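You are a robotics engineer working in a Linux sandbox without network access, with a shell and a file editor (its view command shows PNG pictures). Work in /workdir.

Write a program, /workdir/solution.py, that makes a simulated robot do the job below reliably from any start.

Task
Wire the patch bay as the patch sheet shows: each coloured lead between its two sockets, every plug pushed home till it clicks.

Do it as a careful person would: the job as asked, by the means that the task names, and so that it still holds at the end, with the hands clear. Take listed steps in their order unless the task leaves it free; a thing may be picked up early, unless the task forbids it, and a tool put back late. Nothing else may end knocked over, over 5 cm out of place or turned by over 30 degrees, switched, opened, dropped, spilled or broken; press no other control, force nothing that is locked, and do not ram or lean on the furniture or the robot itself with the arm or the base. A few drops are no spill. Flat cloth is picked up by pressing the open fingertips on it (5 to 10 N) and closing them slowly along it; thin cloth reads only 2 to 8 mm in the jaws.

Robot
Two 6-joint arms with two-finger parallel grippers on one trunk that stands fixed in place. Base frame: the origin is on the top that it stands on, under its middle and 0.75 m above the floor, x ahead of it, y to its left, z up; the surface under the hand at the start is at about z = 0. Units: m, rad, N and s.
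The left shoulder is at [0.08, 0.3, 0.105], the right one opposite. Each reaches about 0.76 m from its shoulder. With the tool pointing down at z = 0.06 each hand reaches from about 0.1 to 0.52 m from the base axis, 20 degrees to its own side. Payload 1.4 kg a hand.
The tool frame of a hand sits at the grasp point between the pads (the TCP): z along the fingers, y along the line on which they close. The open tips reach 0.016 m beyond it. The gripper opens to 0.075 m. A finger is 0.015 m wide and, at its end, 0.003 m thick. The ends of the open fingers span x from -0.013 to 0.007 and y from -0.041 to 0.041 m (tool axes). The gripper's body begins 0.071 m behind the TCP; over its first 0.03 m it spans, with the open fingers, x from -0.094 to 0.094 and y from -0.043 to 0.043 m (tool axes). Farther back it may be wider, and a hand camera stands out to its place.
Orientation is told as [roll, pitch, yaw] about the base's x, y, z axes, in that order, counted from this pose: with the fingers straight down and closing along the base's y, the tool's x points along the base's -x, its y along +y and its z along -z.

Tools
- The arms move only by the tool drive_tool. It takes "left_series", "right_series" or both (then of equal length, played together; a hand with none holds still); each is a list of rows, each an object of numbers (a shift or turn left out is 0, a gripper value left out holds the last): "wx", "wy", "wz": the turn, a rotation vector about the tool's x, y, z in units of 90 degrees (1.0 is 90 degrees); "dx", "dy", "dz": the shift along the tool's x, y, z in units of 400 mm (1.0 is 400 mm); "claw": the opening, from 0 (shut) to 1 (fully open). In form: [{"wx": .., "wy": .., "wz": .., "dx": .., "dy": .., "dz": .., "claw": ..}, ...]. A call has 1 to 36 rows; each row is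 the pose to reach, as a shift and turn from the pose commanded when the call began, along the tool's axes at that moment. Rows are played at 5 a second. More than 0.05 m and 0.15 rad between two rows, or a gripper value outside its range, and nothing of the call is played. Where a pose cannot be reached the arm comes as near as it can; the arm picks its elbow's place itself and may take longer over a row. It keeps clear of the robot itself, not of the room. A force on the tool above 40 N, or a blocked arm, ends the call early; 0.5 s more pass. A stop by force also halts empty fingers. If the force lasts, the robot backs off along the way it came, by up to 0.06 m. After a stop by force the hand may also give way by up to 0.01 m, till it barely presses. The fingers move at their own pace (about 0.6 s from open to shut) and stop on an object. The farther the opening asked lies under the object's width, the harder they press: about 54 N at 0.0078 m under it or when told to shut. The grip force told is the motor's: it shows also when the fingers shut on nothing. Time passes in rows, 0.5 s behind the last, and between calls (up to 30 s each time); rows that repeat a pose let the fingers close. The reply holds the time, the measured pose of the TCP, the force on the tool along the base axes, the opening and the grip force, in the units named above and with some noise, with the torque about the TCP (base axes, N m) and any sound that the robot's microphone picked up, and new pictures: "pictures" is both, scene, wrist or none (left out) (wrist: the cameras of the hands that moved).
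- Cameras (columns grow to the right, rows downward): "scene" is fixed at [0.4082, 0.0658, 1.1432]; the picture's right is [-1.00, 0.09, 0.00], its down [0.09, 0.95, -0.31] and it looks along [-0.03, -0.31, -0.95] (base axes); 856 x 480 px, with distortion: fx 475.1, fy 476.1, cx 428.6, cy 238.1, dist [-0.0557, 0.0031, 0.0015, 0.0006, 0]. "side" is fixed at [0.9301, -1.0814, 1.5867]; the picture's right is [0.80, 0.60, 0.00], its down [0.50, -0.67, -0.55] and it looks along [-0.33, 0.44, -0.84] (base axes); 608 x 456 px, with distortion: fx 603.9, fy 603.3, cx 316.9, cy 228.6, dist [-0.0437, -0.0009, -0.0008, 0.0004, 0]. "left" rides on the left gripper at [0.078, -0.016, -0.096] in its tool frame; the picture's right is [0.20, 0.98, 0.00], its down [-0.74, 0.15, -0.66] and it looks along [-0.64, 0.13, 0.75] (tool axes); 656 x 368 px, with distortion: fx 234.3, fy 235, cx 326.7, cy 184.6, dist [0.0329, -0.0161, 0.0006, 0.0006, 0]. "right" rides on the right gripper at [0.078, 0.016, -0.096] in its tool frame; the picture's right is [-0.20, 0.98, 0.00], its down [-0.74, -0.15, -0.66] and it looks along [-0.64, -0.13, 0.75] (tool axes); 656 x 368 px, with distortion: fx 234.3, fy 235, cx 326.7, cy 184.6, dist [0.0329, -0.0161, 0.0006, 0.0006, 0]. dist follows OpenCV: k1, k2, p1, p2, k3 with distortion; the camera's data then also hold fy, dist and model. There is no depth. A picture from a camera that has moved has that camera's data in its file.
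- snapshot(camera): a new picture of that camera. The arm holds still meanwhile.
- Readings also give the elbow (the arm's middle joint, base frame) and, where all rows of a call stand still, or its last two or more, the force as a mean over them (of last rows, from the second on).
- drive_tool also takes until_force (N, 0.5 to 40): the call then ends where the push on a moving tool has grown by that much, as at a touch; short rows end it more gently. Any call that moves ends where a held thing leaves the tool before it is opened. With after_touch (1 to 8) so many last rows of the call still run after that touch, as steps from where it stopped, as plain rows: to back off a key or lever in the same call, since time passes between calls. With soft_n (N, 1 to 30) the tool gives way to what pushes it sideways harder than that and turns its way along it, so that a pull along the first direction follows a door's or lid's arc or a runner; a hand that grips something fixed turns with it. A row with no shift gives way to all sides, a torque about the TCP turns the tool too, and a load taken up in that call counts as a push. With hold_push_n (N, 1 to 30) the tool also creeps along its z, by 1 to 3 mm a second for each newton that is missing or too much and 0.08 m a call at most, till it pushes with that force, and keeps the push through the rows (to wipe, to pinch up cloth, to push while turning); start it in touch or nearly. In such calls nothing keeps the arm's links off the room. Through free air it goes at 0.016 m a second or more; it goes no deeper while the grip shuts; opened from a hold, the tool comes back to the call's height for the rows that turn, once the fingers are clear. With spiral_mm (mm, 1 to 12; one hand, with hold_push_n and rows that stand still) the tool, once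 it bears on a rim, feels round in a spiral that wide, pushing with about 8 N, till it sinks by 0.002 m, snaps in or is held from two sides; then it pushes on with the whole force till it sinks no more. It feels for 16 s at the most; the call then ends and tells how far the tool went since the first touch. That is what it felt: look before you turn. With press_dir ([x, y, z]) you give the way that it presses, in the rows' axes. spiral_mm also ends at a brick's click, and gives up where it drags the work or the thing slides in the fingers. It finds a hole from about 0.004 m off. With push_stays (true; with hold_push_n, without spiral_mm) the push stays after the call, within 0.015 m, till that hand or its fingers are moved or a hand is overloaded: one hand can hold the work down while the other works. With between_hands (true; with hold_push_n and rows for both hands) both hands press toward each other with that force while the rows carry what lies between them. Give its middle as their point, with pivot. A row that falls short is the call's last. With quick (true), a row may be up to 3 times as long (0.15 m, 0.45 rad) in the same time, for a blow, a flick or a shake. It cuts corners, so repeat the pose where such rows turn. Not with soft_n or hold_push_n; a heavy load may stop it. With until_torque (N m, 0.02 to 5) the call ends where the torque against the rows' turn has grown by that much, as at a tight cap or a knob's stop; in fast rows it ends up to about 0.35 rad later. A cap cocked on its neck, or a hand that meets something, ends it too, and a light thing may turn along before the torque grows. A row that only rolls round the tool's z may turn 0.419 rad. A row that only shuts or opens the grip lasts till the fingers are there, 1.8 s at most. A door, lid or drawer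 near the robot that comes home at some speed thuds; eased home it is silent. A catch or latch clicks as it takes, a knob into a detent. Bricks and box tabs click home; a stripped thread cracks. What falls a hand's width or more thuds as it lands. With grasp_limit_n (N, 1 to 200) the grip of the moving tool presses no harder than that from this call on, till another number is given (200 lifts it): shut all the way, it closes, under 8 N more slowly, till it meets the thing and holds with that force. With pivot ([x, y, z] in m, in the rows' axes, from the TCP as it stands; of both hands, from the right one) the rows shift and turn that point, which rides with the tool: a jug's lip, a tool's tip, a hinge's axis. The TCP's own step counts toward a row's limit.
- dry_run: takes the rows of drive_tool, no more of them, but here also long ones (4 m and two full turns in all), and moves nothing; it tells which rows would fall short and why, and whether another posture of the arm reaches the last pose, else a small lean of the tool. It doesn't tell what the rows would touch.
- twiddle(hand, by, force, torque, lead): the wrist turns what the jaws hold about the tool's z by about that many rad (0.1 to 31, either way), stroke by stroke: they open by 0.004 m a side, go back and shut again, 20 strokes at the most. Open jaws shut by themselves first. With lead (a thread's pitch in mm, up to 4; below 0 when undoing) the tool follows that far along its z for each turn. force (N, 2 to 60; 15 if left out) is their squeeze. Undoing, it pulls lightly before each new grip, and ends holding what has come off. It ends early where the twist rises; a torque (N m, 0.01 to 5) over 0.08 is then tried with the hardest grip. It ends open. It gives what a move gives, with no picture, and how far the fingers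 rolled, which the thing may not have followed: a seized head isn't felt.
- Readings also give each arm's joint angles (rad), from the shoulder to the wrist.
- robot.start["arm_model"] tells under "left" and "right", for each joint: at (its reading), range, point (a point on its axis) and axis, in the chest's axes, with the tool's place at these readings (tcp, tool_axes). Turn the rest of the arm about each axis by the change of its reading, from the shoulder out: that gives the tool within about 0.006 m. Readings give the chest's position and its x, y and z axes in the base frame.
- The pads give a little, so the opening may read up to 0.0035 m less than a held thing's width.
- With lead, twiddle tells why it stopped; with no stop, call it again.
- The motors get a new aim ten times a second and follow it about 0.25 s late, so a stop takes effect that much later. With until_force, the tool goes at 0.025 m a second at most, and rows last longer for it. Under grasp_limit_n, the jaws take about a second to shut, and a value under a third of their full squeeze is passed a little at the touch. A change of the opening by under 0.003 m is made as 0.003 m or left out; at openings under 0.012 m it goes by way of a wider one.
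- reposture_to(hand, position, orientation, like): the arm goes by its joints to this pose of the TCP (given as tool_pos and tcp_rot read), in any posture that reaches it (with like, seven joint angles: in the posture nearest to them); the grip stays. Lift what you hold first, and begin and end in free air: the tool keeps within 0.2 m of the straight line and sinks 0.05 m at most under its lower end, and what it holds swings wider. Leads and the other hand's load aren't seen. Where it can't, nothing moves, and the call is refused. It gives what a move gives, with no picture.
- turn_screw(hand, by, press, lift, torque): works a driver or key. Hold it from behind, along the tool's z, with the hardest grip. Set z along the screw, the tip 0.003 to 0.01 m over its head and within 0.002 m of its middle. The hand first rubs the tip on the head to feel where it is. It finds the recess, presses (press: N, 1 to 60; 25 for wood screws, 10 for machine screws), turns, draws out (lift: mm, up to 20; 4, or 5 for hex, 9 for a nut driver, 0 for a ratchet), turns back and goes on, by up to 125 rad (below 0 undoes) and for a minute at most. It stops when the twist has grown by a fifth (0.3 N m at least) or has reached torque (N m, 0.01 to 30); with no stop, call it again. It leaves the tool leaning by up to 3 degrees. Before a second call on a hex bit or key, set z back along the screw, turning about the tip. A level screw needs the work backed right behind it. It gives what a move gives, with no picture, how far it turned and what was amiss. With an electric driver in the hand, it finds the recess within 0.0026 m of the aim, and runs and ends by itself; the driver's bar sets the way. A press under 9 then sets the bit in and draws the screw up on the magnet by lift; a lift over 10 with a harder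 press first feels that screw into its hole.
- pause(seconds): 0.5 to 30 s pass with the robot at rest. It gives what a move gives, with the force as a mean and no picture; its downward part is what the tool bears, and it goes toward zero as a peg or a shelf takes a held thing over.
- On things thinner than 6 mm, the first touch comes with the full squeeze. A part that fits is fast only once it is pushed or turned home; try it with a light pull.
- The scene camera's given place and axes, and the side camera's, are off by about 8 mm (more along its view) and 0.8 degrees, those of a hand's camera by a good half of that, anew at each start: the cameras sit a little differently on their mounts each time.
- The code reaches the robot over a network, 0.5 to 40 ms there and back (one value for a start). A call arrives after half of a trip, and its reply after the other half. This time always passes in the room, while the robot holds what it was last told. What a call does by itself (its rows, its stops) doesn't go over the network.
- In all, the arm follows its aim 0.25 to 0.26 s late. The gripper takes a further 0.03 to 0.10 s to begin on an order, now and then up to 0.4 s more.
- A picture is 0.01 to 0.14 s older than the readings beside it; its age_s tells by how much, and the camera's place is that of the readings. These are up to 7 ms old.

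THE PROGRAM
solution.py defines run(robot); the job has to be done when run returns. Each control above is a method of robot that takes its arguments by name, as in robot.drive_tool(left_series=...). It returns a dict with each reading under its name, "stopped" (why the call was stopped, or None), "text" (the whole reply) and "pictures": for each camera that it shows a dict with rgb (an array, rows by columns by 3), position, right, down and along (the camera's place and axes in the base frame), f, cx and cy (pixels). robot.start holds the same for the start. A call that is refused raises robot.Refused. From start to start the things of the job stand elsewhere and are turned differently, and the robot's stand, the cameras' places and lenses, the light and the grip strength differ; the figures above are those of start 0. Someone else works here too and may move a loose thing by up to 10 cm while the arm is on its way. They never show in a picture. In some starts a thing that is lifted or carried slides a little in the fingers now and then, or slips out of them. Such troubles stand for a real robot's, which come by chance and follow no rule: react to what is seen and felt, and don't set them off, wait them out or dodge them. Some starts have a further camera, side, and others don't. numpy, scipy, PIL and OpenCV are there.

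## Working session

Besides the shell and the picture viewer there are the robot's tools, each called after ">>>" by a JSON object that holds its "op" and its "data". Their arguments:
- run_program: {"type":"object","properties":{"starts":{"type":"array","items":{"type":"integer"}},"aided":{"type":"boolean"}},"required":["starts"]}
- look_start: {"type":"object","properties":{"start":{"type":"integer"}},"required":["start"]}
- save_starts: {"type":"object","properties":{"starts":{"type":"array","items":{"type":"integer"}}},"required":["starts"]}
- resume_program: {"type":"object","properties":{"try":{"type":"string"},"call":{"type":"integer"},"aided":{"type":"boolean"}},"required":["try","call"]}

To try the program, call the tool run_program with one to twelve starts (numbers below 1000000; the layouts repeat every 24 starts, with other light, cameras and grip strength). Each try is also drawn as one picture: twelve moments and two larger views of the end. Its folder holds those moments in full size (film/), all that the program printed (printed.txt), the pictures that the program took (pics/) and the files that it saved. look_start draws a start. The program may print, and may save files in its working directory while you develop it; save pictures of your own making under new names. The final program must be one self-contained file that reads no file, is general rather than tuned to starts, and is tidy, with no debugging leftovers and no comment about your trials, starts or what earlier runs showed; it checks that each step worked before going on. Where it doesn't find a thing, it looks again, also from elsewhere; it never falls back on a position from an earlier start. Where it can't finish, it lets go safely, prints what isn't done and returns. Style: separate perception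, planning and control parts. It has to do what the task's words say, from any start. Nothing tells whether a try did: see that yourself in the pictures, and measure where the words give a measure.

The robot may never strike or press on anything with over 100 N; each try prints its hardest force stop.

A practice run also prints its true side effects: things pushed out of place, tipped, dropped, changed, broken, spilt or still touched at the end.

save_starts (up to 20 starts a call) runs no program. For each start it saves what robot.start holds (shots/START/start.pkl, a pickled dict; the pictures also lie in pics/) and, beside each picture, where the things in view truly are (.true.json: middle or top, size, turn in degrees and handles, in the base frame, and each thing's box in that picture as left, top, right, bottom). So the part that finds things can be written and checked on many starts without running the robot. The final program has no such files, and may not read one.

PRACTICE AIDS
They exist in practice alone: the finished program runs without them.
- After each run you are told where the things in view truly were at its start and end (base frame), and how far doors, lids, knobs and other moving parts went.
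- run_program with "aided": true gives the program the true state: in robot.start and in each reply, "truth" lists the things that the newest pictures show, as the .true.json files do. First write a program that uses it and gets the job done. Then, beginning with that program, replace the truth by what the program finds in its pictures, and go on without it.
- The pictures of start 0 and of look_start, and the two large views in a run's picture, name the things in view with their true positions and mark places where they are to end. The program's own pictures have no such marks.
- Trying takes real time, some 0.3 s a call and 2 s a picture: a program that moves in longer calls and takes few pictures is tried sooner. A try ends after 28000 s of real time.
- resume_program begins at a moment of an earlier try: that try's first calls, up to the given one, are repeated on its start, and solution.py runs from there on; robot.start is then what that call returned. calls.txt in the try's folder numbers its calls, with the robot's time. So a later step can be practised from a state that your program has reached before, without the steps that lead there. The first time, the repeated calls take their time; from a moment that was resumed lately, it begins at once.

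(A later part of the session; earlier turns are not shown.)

```bash
cd /workdir && cat src/60_table.py src/65_wiring.py src/70_hand.py
```

```text
# =============================================================================
# Planning: moves over the table
# =============================================================================

GRIP_PLACE = -0.015
CABLE_PLACES = (-0.06, -0.085)
STEEP = -34.0


class Grasp(namedtuple("Grasp", "plug place aside heading tilt")):
    """How to take a lying lead: at which place along the plug's axis, how far to its left, and with which stance."""

    @property
    def spot(self):
        return self.plug.at(self.place) + self.aside * np.cross(self.plug.axis, UP)


def on_table(place, heading, tilt):
    """Tool pose(s) with the pads over the place and the fingertips just on the table."""
    pose = tool_at(PAD, place, heading, tilt)
    lowest = pose.to_world([[-0.011, 0, 0.016], [0.005, 0, 0.016]])[..., 2].min(axis=-1)
    return pose.shifted(-lowest[..., None] * UP)


def wrapped(degrees):
    return (degrees + 180) % 360 - 180


def sides_of(plugs):
    """For each plug of a lead, the side to which its cable bends, seen from its tip: 1 left, -1 right."""
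    if len(plugs) < 2:
        return [1]
    apart = (plugs[1].at(-0.09) - plugs[0].at(-0.09)) @ np.cross(plugs[0].axis, UP)
    return [1, -1] if apart > 0 else [-1, 1]


def finger_marks(places, along, aside=0.0, steep=True):
    """Points of the table that the fingers sweep when they close, that far left of the places, on things that lie along so."""
    lengthwise = [-0.008, 0.002, 0.012, 0.022] if steep else [-0.008, -0.002, 0.004, 0.01]
    ahead_by, left_by = grid_of(lengthwise, np.append(np.linspace(-0.008, aside - 0.016, 3), np.linspace(0.008, aside + 0.016, 3))).T[..., None]
    return places[..., None, :] + ahead_by * along[..., None, :] + left_by * np.cross(UP, along)[..., None, :]


def lead_marks(places, along, side):
    """Points of the table under a lead in its shape of rest, given where one plug is taken and its partner's side."""
    legs = grid_of(np.arange(-0.045, 0.11, 0.012), [0.0, PLUG_SPACING])
    bend = [(0.108 + 0.024 * np.sin(angle), 0.024 * (1 - np.cos(angle))) for angle in np.linspace(0, np.pi, 7)]
    ahead_by, aside = np.vstack([legs, bend]).T[..., None]
    return places[..., None, :] + ahead_by * along[..., None, :] + side * aside * np.cross(UP, along)[..., None, :]


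class TablePlanner:
    """Finds reachable, clear poses to look at a lead, take a plug, drag it, and stand it up.

    A plug can be set into a socket only if it was taken steeply, from beyond its cable end. The wrist
    allows that near the shoulder alone, so a lead that lies farther out is first dragged to a stage there.
    """

    def __init__(self, room):
        self.room = room
        spots = grid_of(room.bay.p[0] + np.arange(-0.13, 0.061, 0.019), room.bay.p[1] + np.arange(-0.38, 0.381, 0.019),
                        [0.0], np.arange(-70, 71, 10.0))
        spots = spots[room.gaps(spots[:, :3]) > 0.035]
        spots = spots[room.burden(on_table(spots[:, :3], spots[:, 3], STEEP), 0.012, 0.075) < np.inf]
        self.stages = spots[room.gaps(spots[:, :3] - 0.055 * ahead(spots[:, 3])) > 0.012]

    def viewpoint(self, target, heading):
        """A pose from which the hand's camera sees the target clear of the fingers."""
        tries = grid_of(np.arange(-90, 91, 15.0), np.arange(-20, 31, 10.0), [0.015, 0.035], [-0.08, 0.0, 0.08], [0.11, 0.15, 0.2])
        costs = abs(tries[:, 0] - heading) / 80 + abs(tries[:, 1]) / 30 + abs(tries[:, 2:]) @ [15.0, 7.5, 12.5]
        R = attitude(tries[:, 0], tries[:, 1])
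        poses = Pose(target - (R @ tries[:, 2:, None])[..., 0], R)
        best = self.room.choose(poses, costs, 0.02, 0.05)
        return None if best is None else poses[best]

    def steepest(self, place, heading, least):
        """The pose with the pads at the place that is tilted back as far as the wrist allows."""
        poses = tool_at(PAD, place, heading, np.arange(least, 45.0))
        return poses[int(self.room.arm.posture(poses, 0.05)[1].argmax())]

    def grasp(self, holds, plugs, clutter, about=None):
        """The best way to take one of the holds (plug, place, handicap), with room for the fingers. None if there is none.

        Where the hand is over the plug already, about is its heading, and it has to stay near that.
        """
        grasps, costs = [], []
        for (plug, place, handicap), aside, steep in product(holds, (0.0, -0.0035, 0.0035, -0.007, 0.007), (True, False)):
            marks = finger_marks(plug.at(place), -plug.axis, aside, steep)
            gaps = np.min([clutter.gaps(marks)] + [other.gaps(marks, -0.07) - 0.005 for other in plugs if other is not plug], axis=0)
            burden = handicap + 2000 * abs(aside) + 300 * np.mean(gaps < 0.0005) ** 0.3 + 25 * np.mean(gaps < 0.005) ** 0.3
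            for skew, tilt in product((0, -9, 9, 180), (STEEP, STEEP + 1.5, STEEP + 3, -22) if steep else (-10, 0, 15, 30)):
                heading = wrapped(heading_of(-plug.axis) + skew)
                if about is None or abs(wrapped(heading - about)) < 50:
                    grasps.append(Grasp(plug, place, aside, heading, tilt))
                    costs.append(burden + abs(skew) + 0.4 * (tilt - STEEP) + 15 * (tilt > STEEP + 3))
        if not grasps:
            return None
        poses = on_table(*map(np.array, zip(*[(grasp.spot, grasp.heading, grasp.tilt) for grasp in grasps])))
        best = self.room.choose(poses, np.array(costs) / 20, *((0.005, 0.05) if about is None else (0.002, 0.04)))
        return None if best is None else grasps[best]

    def drag(self, pose, plug, side, clutter, least):
        """Poses that drag the lead in the jaws to a stage, or that at least turn it toward one."""
        start, place = pose.to_world(PAD) * [1, 1, 0], plug.at(GRIP_PLACE) * [1, 1, 0]
        heading, tilt = stance_of(pose)
        spots, along = self.stages[:, :3], ahead(self.stages[:, 3])
        swing = wrapped(self.stages[:, 3] - heading_of(-plug.axis))
        parts = np.linspace(0, 1, 7)[1:]
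        marks, beside = lead_marks(spots, along, side), side * PLUG_SPACING * np.cross(UP, along)
        trails = place + parts[:, None] * (spots - place)[:, None]
        trails = np.concatenate([trails, trails + beside[:, None]], axis=1)
        costs = norm(spots - place) + 0.0012 * abs(swing)
        costs += 0.2 * (costs < least) + 3 * np.maximum(0.025 - self.room.gaps(spots + beside), 0)
        costs += 15 * np.maximum(0.014 - clutter.gaps(finger_marks(spots, along)).min(axis=1), 0)
        costs += 0.25 * np.sqrt(np.mean(clutter.gaps(marks) < 0.01, axis=1)) + 0.2 * np.mean(self.room.gaps(marks) < 0, axis=1)
        costs += 0.2 * np.mean(clutter.gaps(trails) < 0.015, axis=1)
        costs += 0.5 * np.maximum(side * (spots - place) @ np.cross(plug.axis, UP), 0)
        order = np.argsort(costs)[:400]
        ends = spots[order] + (start - place) @ unit(-plug.axis * [1, 1, 0]) * along[order]
        for share in (1.0, 0.6, 0.3, 0.0):
            places = start + parts[:, None] * (ends - start)[:, None]
            paths = on_table(places, heading + share * swing[order, None] * parts, tilt)
            free = (self.room.gaps(places) > 0.008).all(axis=1)
            best = self.room.choose(paths[free], costs[order][free] / 0.05, 0.002, 0.0)
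            if best is not None:
                return list(paths[free][best])
        return None

    def raising(self, pose, held, side):
        """Poses that stand the held plug upright close over the table, so that the lead keeps its shape."""
        heading, tilt = stance_of(pose)
        start = pose.to_world(held.tip)
        tries = grid_of(np.arange(-0.02, 0.2, 0.02), np.arange(-0.2, 0.21, 0.02), np.arange(-60, 61, 10.0))
        ends = start * [1, 1, 0] + np.column_stack([tries[:, :2], np.full(len(tries), 0.022)])
        partner = ends * [1, 1, 0] + 0.055 * ahead(tries[:, 2] + 90 * side)
        costs = norm(tries[:, :2] - [0.04, 0]) + 0.001 * abs(tries[:, 2] - heading)
        costs += 3 * np.maximum(0.04 - self.room.gaps(partner), 0) + 3 * np.maximum(ends[:, 0] - self.room.bay.p[0] - 0.08, 0)
        costs += 0.5 * np.maximum((ends - start) @ ahead(heading + 90 * side) - 0.015, 0)
        parts = np.array([0.3, 0.5, 0.75, 1.0])
        paths = tool_at(held.tip, start + 0.008 * UP + parts[:, None] * (ends - start)[:, None],
                        heading + parts * (tries[:, 2:] - heading), tilt + parts * (upright_tilt(held) - tilt))
        best = self.room.choose(paths, costs / 0.06, 0.008, 0.03)
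        return None if best is None else list(paths[best])

    def laying(self, held, side, clutter):
        """Poses that lower the hanging lead on a free part of the table, with its plugs apart, and tip it over there."""
        bay = self.room.bay.p
        spots = grid_of(bay[0] + np.arange(-0.14, 0.011, 0.02), bay[1] + np.arange(-0.38, 0.381, 0.02), [0.0], np.arange(-40, 41, 10.0))
        tips, headings = spots[:, :3], spots[:, 3]
        along, aside = ahead(headings), ahead(headings + 90 * side)
        grips = tips + (TIP - GRIP_PLACE) * along
        marks = lead_marks(grips, along, side)
        costs = 0.2 * norm(tips - bay) + norm(np.column_stack([grips, headings / 500])[:, None] - self.stages * [1, 1, 1, 1 / 500]).min(axis=1)
        costs += np.sqrt(np.mean(self.room.gaps(marks) < 0.035, axis=1)) + 0.4 * np.sqrt(np.mean(clutter.gaps(marks) < 0.02, axis=1))
        places = np.stack([tips + 0.025 * aside - 0.015 * along] + [tips] * 4, axis=1) + np.outer([0.11, 0.018, 0.012, 0.01, 0.01], UP)
        paths = tool_at(held.tip, places, headings[:, None], upright_tilt(held) - np.array([0, 0, 25, 50, 68]))
        best = self.room.choose(paths, costs / 0.06, 0.005, 0.03)
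        return None if best is None else list(paths[best])


def carry_pose(room, point, place, heading, tilt):
    """The reachable pose that comes nearest to having that point of the tool at the place, so turned, with no roll."""
    tries = grid_of(np.arange(0.0, 0.13, 0.015), np.arange(-100.0, 101.0, 5.0), [0.0, 5.0, 10.0])
    poses = tool_at(point, place + tries[:, :1] * ahead(heading_of(place - room.shoulder)), heading + tries[:, 1], tilt + tries[:, 2])
    return room.best_of(poses, abs(tries) @ [1000.0, 0.4, 2.0] / 30, 0.005)


def upright_tilt(held):
    """The tool's tilt at which the plug in its jaws points straight down."""
    return np.degrees(np.arctan2(held.axis[0], held.axis[2]))


# =============================================================================
# Planning: the order of the work, and moves over the bay
# =============================================================================

ROW = 6


def parking_of(wiring):
    """For each colour, in the order of the work, the near socket from which its lead crosses no other."""
    return {colour: number for number, colour in enumerate(sorted(wiring, key=lambda colour: max(wiring[colour])))}


def due_for_pressing(wiring, filled, number):
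    """Whether the plug in a socket is where it belongs, and its cable spans no plug that has yet to be moved.

    The hand bends a cable down when it presses from above, and that would bar the way to such a plug.
    """
    first, last = sorted(socket % ROW for socket in wiring[filled[number]])
    spanned = [other for other in filled if first < other % ROW < last and other not in wiring[filled[other]]]
    return number in wiring[filled[number]] and (number >= ROW or not spanned)


def next_step(wiring, filled, home, left_out):
    """What to do next, as (verb, colour, sockets), or None when all is done but the leads that are left out.

    A lead can't be lowered across another one. So all leads are first set in side by side, each with one
    plug in its far socket, and then the near plugs, which the hand gets at freely, change places.
    """
    seated = Counter(filled.values())
    for number, colour in filled.items():
        if seated[colour] == 1:
            return "retrieve", colour, (number,)
    for number, colour in filled.items():
        if number not in home and due_for_pressing(wiring, filled, number):
            return "press", colour, (number,)
        if number >= ROW and number not in wiring[colour]:
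            return "shift", colour, (number, max(wiring[colour]))
    for colour, park in parking_of(wiring).items():
        if not seated[colour] and colour not in left_out:
            return "bring", colour, (park, max(wiring[colour]))
    astray = [number for number in sorted(filled, reverse=True) if number not in wiring[filled[number]]]
    spare = [number for number in range(ROW) if number not in filled]
    for number in astray:
        if min(wiring[filled[number]]) in spare:
            return "shift", filled[number], (number, min(wiring[filled[number]]))
    return ("shift", filled[astray[0]], (astray[0], spare[0])) if astray else None


def best_heading(room, place, taken, wish=-44.0):
    """The heading from which the hand holds an upright plug at a place clear of the room and the taken sockets."""
    headings = np.arange(-62.0, -9.0, 2.0)
    clear = room.clearance(tool_at(PAD, place * [1, 1, 0] + 0.1 * UP, headings, 53.0))
    others = room.holes[list(taken)] - place
    behind, aside = -ahead(headings) @ others.T, abs(ahead(headings + 90) @ others.T)
    half_width = np.interp(behind, [-0.012, 0.05, 0.06], [0.01, 0.027, 0.045])
    apart = np.hypot(np.maximum(aside - half_width, 0), np.maximum(-behind - 0.012, 0)) - BARREL_RADIUS
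    merit = np.minimum(clear, 0.015) + np.minimum(apart.min(axis=1, initial=1.0), 0.016) - 0.00015 * abs(headings - wish)
    return headings[merit.argmax()]


def leans_of(plug, heading):
    """By how many degrees a standing plug's boot leans ahead, and to the right."""
    return np.degrees([np.arctan2(-plug.axis @ ahead(heading), -plug.axis[2]), np.arcsin(plug.axis @ ahead(heading + 90))])


def grasp_pose(plug, heading):
    """The pose that takes a standing plug by its barrel from behind, with the hand as far from its cable as may be."""
    forward, sideways = leans_of(plug, heading)
    tilt = np.clip(52 - forward, min(38, 59 - forward), 56)
    roll = np.sign(sideways) * np.clip(abs(sideways) - 12, 0, 22)
    R = attitude(heading, tilt)
    R = turn(np.radians(roll) * (R @ [-np.cos(np.radians(tilt + forward)), 0, np.sin(np.radians(tilt + forward))])) @ R
    return Pose.placing(PAD - [0, 0, 0.005], plug.at(GRIP_PLACE), R)


def stance_near(room, point, place, heading, tilt):
    """The reachable, clear pose that comes nearest to having that point of the tool at the place, so turned."""
    tries = grid_of(np.arange(0, 37, 4.0), np.arange(-12, 37, 4.0), np.arange(-24, 25, 3.0))
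    poses = tool_at(point, place + tries[:, :1] / 1000 * ahead(heading), heading + tries[:, 1], tilt + tries[:, 2])
    return room.best_of(poses, abs(tries) @ [1.0, 0.8, 0.7] / 6, 0.002)


def way_round(room, start, goal, taken):
    """Places for a plug's tip from over one near socket toward another, round the taken ones between them."""
    holes = room.holes[[start, goal]]
    if not any(min(start, goal) < number < max(start, goal) for number in taken):
        return []
    out = -0.032 * room.bay.R[:, 0] + 0.05 * UP
    return [holes[0] + share * (holes[1] - holes[0]) + out for share in (0.15, 0.5, 0.85)] + [holes[1] + 0.03 * UP]


def lookouts(room):
    """Poses between the robot and the bay, clear of the loops, from which the hand's camera sees the plugs."""
    return [stance_near(room, PAD, room.bay.to_world([-0.09, aside, height]), heading, 35.0)
            for aside, height, heading in ((-0.08, 0.13, -15.0), (0.0, 0.14, -10.0), (0.09, 0.11, -10.0))]


# =============================================================================
# Control: one hand
# =============================================================================

class Trouble(Exception):
    """A step did not work out."""


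def interpolate(start, goals, step, angle_step):
    """Poses that lead from the start through the goals in steps no longer than given."""
    poses = []
    for goal in goals:
        distance, angle = start.gap_to(goal)
        count = max(1, int(np.ceil(max(distance / step, angle / angle_step))))
        swing = rotvec_of(start.R.T @ goal.R)
        poses += [Pose(start.p + part * (goal.p - start.p), start.R @ turn(part * swing))
                  for part in np.arange(1, count + 1) / count]
        start = goal
    return poses


def calmed(path, rows=4):
    """The path averaged over one swing of a hanging plug, so that it leaves the plug still."""
    path = path[:1] * (rows - 2) + path + path[-1:] * (rows - 1)
    parts = [Pose.stack(path[i:i + rows]) for i in range(len(path) - rows + 1)]
    return [Pose(part.p.mean(axis=0), Rotation.from_matrix(part.R).mean().as_matrix()) for part in parts]


class Hand:
    """Drives one arm. Goals are true poses of the tool; the arm model turns them into commands."""

    MOST_ROWS = 36

    def __init__(self, robot, side):
        self.robot, self.side = robot, side
        self.arm = Arm(robot.start, side)
        self.reply = robot.start
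        self.command = self.reading
        self.heard = ""

    def read(self, name):
        return self.reply[f"{self.side}_{name}"]

    @property
    def angles(self):
        return np.array(self.read("joint angles"))[JOINTS]

    @property
    def reading(self):
        return Pose(self.read("tool_pos"), Rotation.from_euler("xyz", self.read("tcp_rot")).as_matrix() @ FINGERS_DOWN)

    @property
    def pose(self):
        """Where the tool truly is."""
        return self.arm.correction(self.angles) @ self.reading

    @property
    def aim(self):
        """Where the tool would truly come to rest in free air."""
        return self.arm.correction(self.angles) @ self.command

    @property
    def width(self):
        return self.read("width")

    def move(self, *goals, step=0.04, angle_step=0.13, rest=0, claw=None, calm=False, **options):
        """Go through the goals, then rest for some rows. Tells whether no stop came between."""
        path = interpolate(self.aim, goals, step, angle_step) if goals else []
        path = calmed([self.aim] + path) if calm else path
        readings = list(self.arm.reading_for(Pose.stack(path))) if path else []
        readings = interpolate(self.command, readings, 0.048, 0.145) if path else [self.command]
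        readings += readings[-1:] * rest
        pictures = options.pop("pictures", "none")
        while readings:
            part, readings = readings[:self.MOST_ROWS], readings[self.MOST_ROWS:]
            if not self.play(part, claw, pictures="none" if readings else pictures, **options):
                return False
        return True

    def play(self, readings, claw, **options):
        rows = []
        for reading in readings:
            own = self.command.inverse() @ reading
            values = np.concatenate([own.p / 0.4, rotvec_of(own.R) / (np.pi / 2)])
            rows.append(dict(zip(("dx", "dy", "dz", "wx", "wy", "wz"), values.tolist())))
            if claw is not None:
                rows[-1]["claw"] = float(claw)
        self.reply = self.robot.drive_tool(**{f"{self.side}_series": rows}, **options)
        self.heard += str(self.reply.get("heard") or "")
        short = re.search(r"row (\d+): .*?short by ([\d.]+) m and ([\d.]+) rad", self.reply["text"])
        whole = not self.reply["stopped"] and not short
        if whole:
            self.command = readings[-1]
        elif not self.reply["stopped"]:
            before, row = ([self.command] + readings)[int(short[1]) - 1:int(short[1]) + 1]
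            line = Pose.stack([before] + interpolate(before, [row], 0.0005, 0.002))
            distance, angle = line.gap_to(row)
            self.command = line[np.argmin(abs(distance - float(short[2])) + 0.1 * abs(angle - float(short[3])))]
        else:
            self.command = self.reading
        return whole

    def look(self, *goals, **options):
        """Go through the goals and take a picture at rest."""
        self.move(*goals, **{"rest": 1, **options}, pictures="wrist")
        if self.side not in self.reply["pictures"]:
            self.move(pictures="wrist")
        return self.view()

    def view(self):
        """The hand camera's picture of the last move, with the camera's true pose."""
        view = View(self.reply["pictures"][self.side])
        view.told, view.angles = view.pose, self.angles
        view.pose = self.arm.true_camera(view.angles, view.told)
        view.tool = view.reckoned = self.pose
        return view
```

```bash
cd /workdir && cat src/80_picker.py src/32_clutter.py; cat e24.py; cat tt.sh; cat dev.py
```

```text
# =============================================================================
# Control: taking a lead off the table
# =============================================================================

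SLACK, NARROW, AJAR, WIDE = 0.24, 0.33, 0.38, 0.42
CARRY_HEIGHT = 0.335


def holds_barrel(hand):
    return 0.011 < hand.width < 0.0148


def hoisting(hand, room, held):
    """Poses that lift the held plug till its partner hangs clear above the other leads."""
    poses = [hand.aim]
    for height in (0.14, 0.24, CARRY_HEIGHT):
        place = poses[-1].to_world(held.tip) * [1, 1, 0] + height * UP
        poses.append(carry_pose(room, held.tip, place, stance_of(poses[-1])[0], upright_tilt(held)))
    return poses[1:]


class Picker:
    """Takes one plug of a lead and lifts it upright, with the other one hanging beside it."""

    def __init__(self, hand, room, scout):
        self.hand, self.room, self.scout = hand, room, scout
        self.planner = TablePlanner(room)
        self.clutter = None

    def take(self, colour, tried, hints):
        """Lift a lead by a plug. Gives that plug in the tool's frame, and the side on which its partner hangs.

        tried counts the holds, by the partner's side and the place, that have led nowhere so far; hints are places to look first.
        """
        hand = self.hand
        for _ in range(9):
            plugs, self.clutter = self.scout.find_lead(self.room, self.planner, colour, hints)
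            sides = sides_of(plugs)
            holds = [(plug, place, 30 * (side < 0) + 120 * (place != GRIP_PLACE) - 100 * place + 100 * tried[side, place])
                     for plug, side in zip(plugs, sides) for place in (GRIP_PLACE,) + CABLE_PLACES]
            grasp = self.planner.grasp(holds, plugs, self.clutter)
            if grasp is None:
                raise Trouble(f"the {colour} lead lies out of reach")
            side = sides[plugs.index(grasp.plug)]
            tried[side, grasp.place] += 1
            held = self.pinch(colour, grasp)
            if held is not None and (grasp.place != GRIP_PLACE or held.axis[0] < 0):
                self.drag(held, side, 0.08)
            elif held is not None and (held := self.stand_up(colour, held, side)):
                view = hand.look(*hoisting(hand, self.room, held), step=0.035, calm=True)
                if holds_barrel(hand):
                    return held, hanging_side(view, colour, held) or side
            hints = [hand.pose.to_world(PAD) * [1, 1, 0]]
            self.let_go()
        raise Trouble(f"the {colour} lead could not be picked up")

    def pinch(self, colour, grasp):
        """Close the fingers on a lying lead, after a close look. Gives its plug in the tool's frame, or None."""
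        hand, planner = self.hand, self.planner
        for _ in range(3):
            before = grasp
            if norm(hand.aim.to_world(PAD) - grasp.spot) > 0.05:
                travel(hand, self.room, planner.steepest(grasp.spot + 0.06 * UP, grasp.heading, grasp.tilt), claw=AJAR)
            view = hand.look(planner.steepest(grasp.spot + 0.022 * UP, grasp.heading, grasp.tilt), step=0.02, claw=AJAR)
            plugs = self.close_look(view, colour, grasp.plug)
            grasp = plugs and planner.grasp([(plugs[0], grasp.place, 0)], plugs, self.clutter, grasp.heading)
            if not grasp:
                return None
            if norm(grasp.spot - before.spot) < 0.015 and abs(wrapped(grasp.heading - before.heading)) < 15:
                break
        self.settle(on_table(grasp.spot, grasp.heading, grasp.tilt), 0.012)
        hand.move(claw=0, rest=2)
        caught = holds_barrel(hand) if grasp.place == GRIP_PLACE else 0.002 < hand.width < 0.0075
        return self.in_jaws(grasp.plug) if caught else None

    def settle(self, goal, height):
        """Bring the fingertips down on the table at the goal, from that height."""
        hand = self.hand
        aim = goal.shifted(np.clip(hand.aim.p - hand.pose.p, -0.003, 0.003) * [1, 1, 0])
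        hand.move(aim.shifted(height * UP), aim.shifted(-0.002 * UP), step=0.008, rest=1)
        error = np.clip(goal.to_world(PAD) - hand.pose.to_world(PAD), -0.012, 0.012) * [1, 1, 0]
        if norm(error) > 0.005:
            hand.move(hand.aim.shifted(error + 0.006 * UP), hand.aim.shifted(error), rest=1)

    def in_jaws(self, plug):
        """A lying plug in the tool's frame, as it sits once the jaws have shut on it."""
        held = plug.moved(on_table(self.hand.pose.to_world(PAD), *stance_of(self.hand.pose)).inverse())
        return Plug(held.middle * [1, 0, 1], held.axis * [1, 0, 1])

    def close_look(self, view, colour, expected):
        """The plug that lies about as expected, then its partner if that shows close by."""
        place = expected.at(GRIP_PLACE)
        plugs = [plug for plug in lying_plugs(view, colour, place[:2], (0.03, 0.03), 0.0) if plug.score > 0.6]
        plugs.sort(key=lambda plug: 25 * norm(plug.at(GRIP_PLACE) - place) + norm(plug.axis - expected.axis) - plug.score)
        if not plugs or norm(plugs[0].at(GRIP_PLACE) - place) > 0.035 or plugs[0].axis @ expected.axis < 0.6:
            return []
        plugs = plugs[:1] + [plug for plug in plugs[1:2] if plug.score > 0.7]
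        self.room.blank_out(view)
        blank_out_hand(view, self.hand.width)
        self.clutter.update(view, plugs, 0.25)
        return plugs

    def stand_up(self, colour, held, side):
        """Drag the plug in the jaws to where it is clear and can be held steeply, and stand it up. Gives it as it sits, or None."""
        hand = self.hand
        for attempt in range(4):
            plug = held.moved(hand.pose)
            crossed = attempt < 2 and self.clutter.gaps(lead_marks(plug.at(GRIP_PLACE), -plug.axis, side))[6:].min() < 0.002
            raising = 48 < upright_tilt(held) < 60.5 and not crossed and self.planner.raising(hand.pose, held, side)
            if raising:
                way = [hand.pose.shifted(0.002 * UP), hand.pose.shifted(0.008 * UP), *raising]
                view = hand.look(*way[1:], step=0.02, angle_step=0.1)
                if not holds_barrel(hand):
                    return None
                held = held_plug([view], colour, held, 0.004)
                if abs((PAD - held.middle) @ held.axis - GRIP_PLACE) < 0.012 and 42 < upright_tilt(held) < 62:
                    return held
                hand.move(*way[::-1], step=0.02, angle_step=0.1)
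            elif not self.drag(held, side, 0.08 if crossed else 0.02):
                return None
            if not (held := self.swivel(colour, held)):
                return None
        return None

    def drag(self, held, side, least):
        """Drag the held lead toward a stage. Tells whether it came along."""
        hand = self.hand
        path = self.planner.drag(hand.pose, held.moved(hand.pose), side, self.clutter, least)
        if path:
            hand.move(*(pose.shifted(0.009 * UP) for pose in [hand.pose] + path), path[-1].shifted(0.002 * UP),
                      step=0.015, angle_step=0.08)
        return bool(path) and hand.width > 0.002

    def swivel(self, colour, held):
        """Slacken the grip on the lying plug, tilt the hand back round it, and grip again. Gives the plug as it sits, or None."""
        hand, (heading, _) = self.hand, stance_of(self.hand.pose)
        plug = held.moved(hand.pose)
        plug = Plug.through(plug.at(GRIP_PLACE) * [1, 1, 0] + BARREL_RADIUS * UP, GRIP_PLACE, plug.axis * [1, 1, 0])
        _, tilt = stance_of(self.planner.steepest(plug.at(GRIP_PLACE), heading, STEEP))
        hand.move(claw=SLACK, rest=1)
        view = hand.look(on_table(plug.at(GRIP_PLACE), heading, tilt).shifted(0.003 * UP), step=0.015, angle_step=0.12)
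        for seen in self.close_look(view, colour, plug):
            if abs(view.tool.to_own(seen.at(GRIP_PLACE))[1]) < 0.006:
                plug = seen
        self.settle(on_table(plug.at(GRIP_PLACE), heading, tilt), 0.002)
        hand.move(claw=0, rest=2)
        return self.in_jaws(plug) if holds_barrel(hand) else None

    def let_go(self):
        """Open the fingers, and rise from the table."""
        hand = self.hand
        hand.move(claw=AJAR, rest=1)
        heading, tilt = stance_of(hand.aim)
        place = hand.aim.to_world(PAD)
        if place[2] < 0.05:
            hand.move(*(self.planner.steepest(place * [1, 1, 0] + height * UP, heading, tilt) for height in (0.03, 0.07)), step=0.025)

    def lay_down(self, held, side):
        """Put the hanging lead back on the table. Gives the place of its plug."""
        hand, way = self.hand, self.planner.laying(held, side, self.clutter)
        if way is None:
            raise Trouble("there is no room on the table to lay a lead down")
        place = way[0].to_world(held.tip) * [1, 1, 0]
        hand.move(*(carry_pose(self.room, held.tip, place + height * UP, *stance_of(way[0])) for height in (CARRY_HEIGHT, 0.24, 0.17)),
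                  step=0.03, calm=True)
        hand.move(*way, step=0.02, angle_step=0.1)
        self.let_go()
        return way[-1].to_world(PAD) * [1, 1, 0]


class Clutter:
    """A map of where leads of other colours than one lie on the table."""

    CELL = 0.002

    def __init__(self, colour, centre):
        self.colours = [other for other in HUES if other != colour]
        self.grid = plane_grid(0.22, 0.58, self.CELL) + centre * [1, 1, 0] + 0.004 * UP
        self.taken = np.zeros(self.grid.shape[:2], bool)
        self.distances = np.ones(self.grid.shape[:2], np.float32)

    def update(self, view, own_plugs, reach):
        """Take over what the view shows within reach of its camera."""
        pixels = view.project(self.grid)
        shown = (sample_image(view.open, pixels) > 0.99) & (norm(self.grid - view.pose.p) < reach)
        logs = cv2.GaussianBlur(sample_image(view.logs, pixels), (0, 0), 0.5)

        def standing_out(image):
            image = np.where(shown, image, 9.0).astype(np.float32)
            return cv2.morphologyEx(image, cv2.MORPH_TOPHAT, cv2.getStructuringElement(cv2.MORPH_ELLIPSE, (11, 11)))
        bright = ramp(standing_out(logs.max(axis=-1)), 0.3, 0.7)
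        not_metal = np.all([np.ones_like(shown)] + [plug.gaps(self.grid, COLLAR) > 0.009 for plug in own_plugs], axis=0)
        matches = [colour_match(logs, colour) * bright * (True if HUES[colour] else not_metal) for colour in self.colours]
        self.taken = np.where(shown, np.max(matches, axis=0) > 0.45, self.taken)
        count, labels, stats, _ = cv2.connectedComponentsWithStats(self.taken.astype(np.uint8))
        self.taken &= stats[labels, cv2.CC_STAT_AREA] >= 12
        self.distances = cv2.distanceTransform((~self.taken).astype(np.uint8), cv2.DIST_L2, 3) * self.CELL

    def gaps(self, points):
        """How far points on the table are from the nearest of these leads."""
        cells = np.round((points - self.grid[0, 0])[..., :2] / self.CELL).astype(int)
        cells = np.clip(cells, 0, np.array(self.taken.shape) - 1)
        return self.distances[cells[..., 0], cells[..., 1]]


def main(robot):
    if robot.start['clock']>0: job,i=restore(robot);JOB[0]=job
    else:
        job=JOB[0]=Job(robot);record(robot.start);job.survey();i=0
        say('bay',mm(job.room.bay.p,1),'sheet corner',mm(job.room.stand.to_world([0,0.17,0])),job.wiring)
    adv=Job.advance;I=[i]
    def advance(job):
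        job.hand.move();checkpoint(job,I[0]);I[0]+=1;step=next_step(job.wiring,job.fitter.filled,job.fitter.home,job.left_out)
        if I[0]>LAST: raise KeyboardInterrupt
        r=adv(job)
        if step: note(step[0][0]+step[1][:2],f"{job.hand.reply['clock']:.0f}")
        return r
    Job.advance=advance
    try: job.work()
    except KeyboardInterrupt: pass
    note('left',job.unfinished())
LAST=30
python3 tr.py $1 $2 $3 "${4:-.}" | sed 's/err \[[^]]*\] tip \[[^]]*\] [0-9]*deg;*//g; s/standing_plugs/sp/; s/lying_plugs/lp/; s/  */ /g' | cut -c1-${5:-150}
# ---- development harness (not part of the final program)
import pickle, time, os, copy, glob, traceback, io
from collections import namedtuple
np.set_printoptions(precision=4,suppress=True,linewidth=170)
KEYS=('clock','left_','right_','chest ')
def extra(r): return ' | '.join(l for l in r['text'].split('\n') if not l.startswith(KEYS+('stops so far',)) and 'joints allow' not in l)
STACK=[];CALL=[0];TRUTH=[[]];JOB=[None];NOTES=[]
def say(*a):
    with open('trace.txt','a') as f: print(*a,file=f)
def note(*a):
    s=' '.join(str(x) for x in a);NOTES.append(s);say('##',s)
def mm(v,d=0): return '['+' '.join(f'{x*1000:.{d}f}' for x in v)+']'
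def taxis(t):
    y=np.radians(t['yaw']);k=np.radians(t['tilt'])
    return np.array([-np.sin(y)*np.sin(k),np.cos(y)*np.sin(k),-np.cos(k)])
def tplugs(col): return [Plug(t['centre'],taxis(t)) for t in TRUTH[0] if t['name']==col+' jack plug']
def ypr(R):
    a=Rotation.from_matrix(R@FINGERS_DOWN).as_euler('ZYX',degrees=True);return f'{a[0]:.0f}/{-a[1]:.0f}/{a[2]:.0f}'
def record(r,**k):
    d={a:b for a,b in r.items() if a!='pictures'};d['pictures']={n:{a:(b if a!='rgb' else cv2.imencode('.png',b)[1]) for a,b in p.items()} for n,p in r.get('pictures',{}).items()}
    d.update(k,call=CALL[0],tag='.'.join(STACK))
    with open('log.pkl','ab') as f: pickle.dump(d,f)
    if r.get('truth') and r.get('pictures'): TRUTH[0]=r['truth']
class Wrap:
    def __init__(s,robot): s.r=robot;s.start=robot.start;s.Refused=robot.Refused
    def drive_tool(s,**k):
        r=s.r.drive_tool(**k);CALL[0]+=1;return r
    def dry_run(s,**k):
        r=s.r.dry_run(**k);CALL[0]+=1;return r
    def snapshot(s,**k):
        r=s.r.snapshot(**k);CALL[0]+=1;record(r);say(CALL[0],'snapshot',k);return r
_play=Hand.play
def play(self,readings,claw,**o):
    ok=_play(self,readings,claw,**o);r=self.reply;a=self.arm
    record(r,side=self.side,command=(self.command.p,self.command.R),cal=(a.offsets,a.mount,a.shift),filled=dict(JOB[0].fitter.filled) if hasattr(JOB[0],'fitter') else {})
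    P=self.pose;x=extra(r)
    say(f"{CALL[0]} {'.'.join(STACK[-2:])} t={r['clock']:.0f} p={mm(P.to_world(PAD))} {ypr(P.R)} e={mm(self.reading.p-self.command.p)} w={self.width*1000:.1f} {x[:220]}")
    if r['stopped'] or 'short by' in x or r.get('heard') not in (None,'','snap'): note(CALL[0],'.'.join(STACK[-1:]),re.sub(r'right hand out of reach.*?can: |stops so far[^|]*\| |\(right hand\)| \(1 is at the shoulder\)','',x)[:70])
    return ok
Hand.play=play
def short(x):
    if isinstance(x,Plug): return f'P({mm(x.middle,1)} {x.axis.round(2)} {x.score:.2f})'.replace('  ',' ')
    if isinstance(x,Clutter): return ''
    if isinstance(x,Grasp): return f'G({mm(x.spot)} {x.place} {x.aside} {x.heading:.0f}/{x.tilt:.0f})'
    if isinstance(x,(tuple,list)): return '('+', '.join(short(y) for y in x)+')'
    if isinstance(x,float): return f'{x:.4f}'
    if isinstance(x,Pose): return f'{mm(x.p,1)}'
    if isinstance(x,View): return 'view'
    return str(x)[:60]
def traced(cls,name):
    f=getattr(cls,name)
    def g(*a,**k):
        STACK.append(name)
        try:
            r=f(*a,**k)
            if r is not None or name in('pinch','take_upright','find_standing'): say('   <',name,short(r))
            return r
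        finally: STACK.pop()
    setattr(cls,name,g)
for cls in (Scout,Picker,Fitter,Job):
    for name,f in list(vars(cls).items()):
        if callable(f) and not name.startswith('_') and name not in ('look','upright','check_held','in_jaws','settle','empty','behind','close_look','heading_at','scene','spot_lead','look_for_plugs','advance','work','unfinished'): traced(cls,name)
_g=TablePlanner.grasp
def _grasp(*a,**k):
    r=_g(*a,**k);say('    grasp',short(r));return r
TablePlanner.grasp=_grasp
def versus(p,col):
    T=tplugs(col)
    if not T: return ''
    t=min(T,key=lambda t:norm(t.middle-p.middle));d=max((t.axis,t.axis*[-1,-1,1]),key=lambda d:d@p.axis)
    return f'err {mm(p.middle-t.middle,1)} tip {mm(p.tip-t.middle-TIP*d,1)} {np.degrees(np.arccos(min(1,d@p.axis))):.0f}deg'
def truths(col): return ' T:'+' '.join(f'{mm(t.middle)}/{t.lean:.0f}' for t in tplugs(col)) if tplugs(col) else ''
def spy(name):
    f=globals()[name]
    def g(v,col,*a,**k):
        r=f(v,col,*a,**k);P=r if isinstance(r,list) else [r]
        if name=='held_plug':
            w=r.moved(v[-1].tool);say(f'     held th={upright_tilt(r):.0f} {mm(r.middle,1)} {r.score:.2f} tip {mm(w.tip,1)} lean {w.lean:.1f}',versus(w,col),'n',len(getattr(v[-1],'sockets',[])),'fix',mm(v[-1].tool.p-v[-1].reckoned.p,1),truths(col))
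        else: say('    ',name,col,*[f'{mm(p.middle)}/{p.lean:.0f} {p.score:.2f} {versus(p,col)};' for p in P[:2]],truths(col))
        return r
    globals()[name]=g
_hs=hanging_side
def hanging_side(v,col,held):
    r=_hs(v,col,held);T=sorted(tplugs(col),key=lambda t:t.middle[2]);say('     hanging',r,truths(col),mm(v.tool.to_own(T[0].middle)) if T else '');return r
for n in ('held_plug','lying_plugs','standing_plugs','seated_plug'): spy(n)
def _get(s): return {k:v for k,v in vars(s).items() if k not in('logs','grey','open','channels')}
def _set(s,d):
    vars(s).update(d);s.open=np.ones(s.rgb.shape[:2],np.float32);s.logs=np.log(s.rgb.astype(np.float32)+6);s.grey=np.log(s.rgb.mean(axis=2,dtype=np.float32)+12);s.channels={}
View.__getstate__=_get;View.__setstate__=_set
class Pk(pickle.Pickler):
    def persistent_id(s,o):
        if isinstance(o,Wrap): return 'robot'
        if isinstance(o,dict) and 'pictures' in o: return 'reply'
        if isinstance(o,type) and o.__module__==Job.__module__: return 'c'+o.__name__
def checkpoint(job,i):
    r=job.hand.reply;b=io.BytesIO();Pk(b).dump((job,i));open(f'ck_{CALL[0]:04d}_{r["clock"]:.1f}_{r["right_tool_pos"][0]:.4f}_{r["right_tool_pos"][1]:.4f}.pkl','wb').write(b.getvalue());say('CHECKPOINT',i,'call',CALL[0])
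def restore(robot,pattern='*/ck_*'):
    r=robot.start;F=glob.glob(f'/workdir/runs/{pattern}.pkl')
    def d(f):
        c,x,y=map(float,os.path.basename(f)[:-4].split('_')[2:]);return abs(c-r['clock'])/100+abs(x-r['right_tool_pos'][0])+abs(y-r['right_tool_pos'][1])
    f=min(F,key=d);print('resume',f[14:],round(d(f),4));CALL[0]=int(os.path.basename(f).split('_')[1])
    class U(pickle.Unpickler):
        def persistent_load(s,k): return robot if k=='robot' else r if k=='reply' else globals()[k[1:]]
    job,i=U(open(f,'rb')).load();job.room.arm=job.hand.arm
    return job,i
import builtins;_print=builtins.print
def print(*a,**k):
    if not k and str(a[0]).startswith('Setback'): note(CALL[0],*a)
    else: _print(*a,**k)
def run(robot):
    robot=Wrap(robot);t=time.process_time()
    try: main(robot)
    except Trouble as e: note('TROUBLE',CALL[0],e)
    except Exception: note(re.sub(r'\s*[~^]{3,}','',traceback.format_exc())[-400:])
    print(' ; '.join(NOTES)[-900:]);print('cpu',round(time.process_time()-t))
WATCH=[False];EVERY=[]
def watch(job,y=-0.11):
    if WATCH[0]: return
    h=Hand(job.robot,'left');r=job.robot.dry_run if 0 else None
    h.reply=job.hand.reply;h.command=h.reading
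    h.move(Pose([0.45,0.2,0.22],attitude(-50,35)),Pose([0.47,y,0.15],attitude(-85,50)),claw=0);WATCH[0]=True
_play2=Hand.play
def play2(self,readings,claw,**o):
    if not(WATCH[0] and self.side=='right'): return _play2(self,readings,claw,**o)
    n=4 if STACK and STACK[-1] in EVERY else 99;ok=True
    while readings and ok:
        part,readings=readings[:n],readings[n:]
        ok=_play2(self,part,claw,**(dict(o,pictures='none') if readings else o))
        if STACK[-1:] not in (['align'],['bear_down'],['push_in']): self.robot.snapshot(camera='left')
    return ok
Hand.play=play2
```

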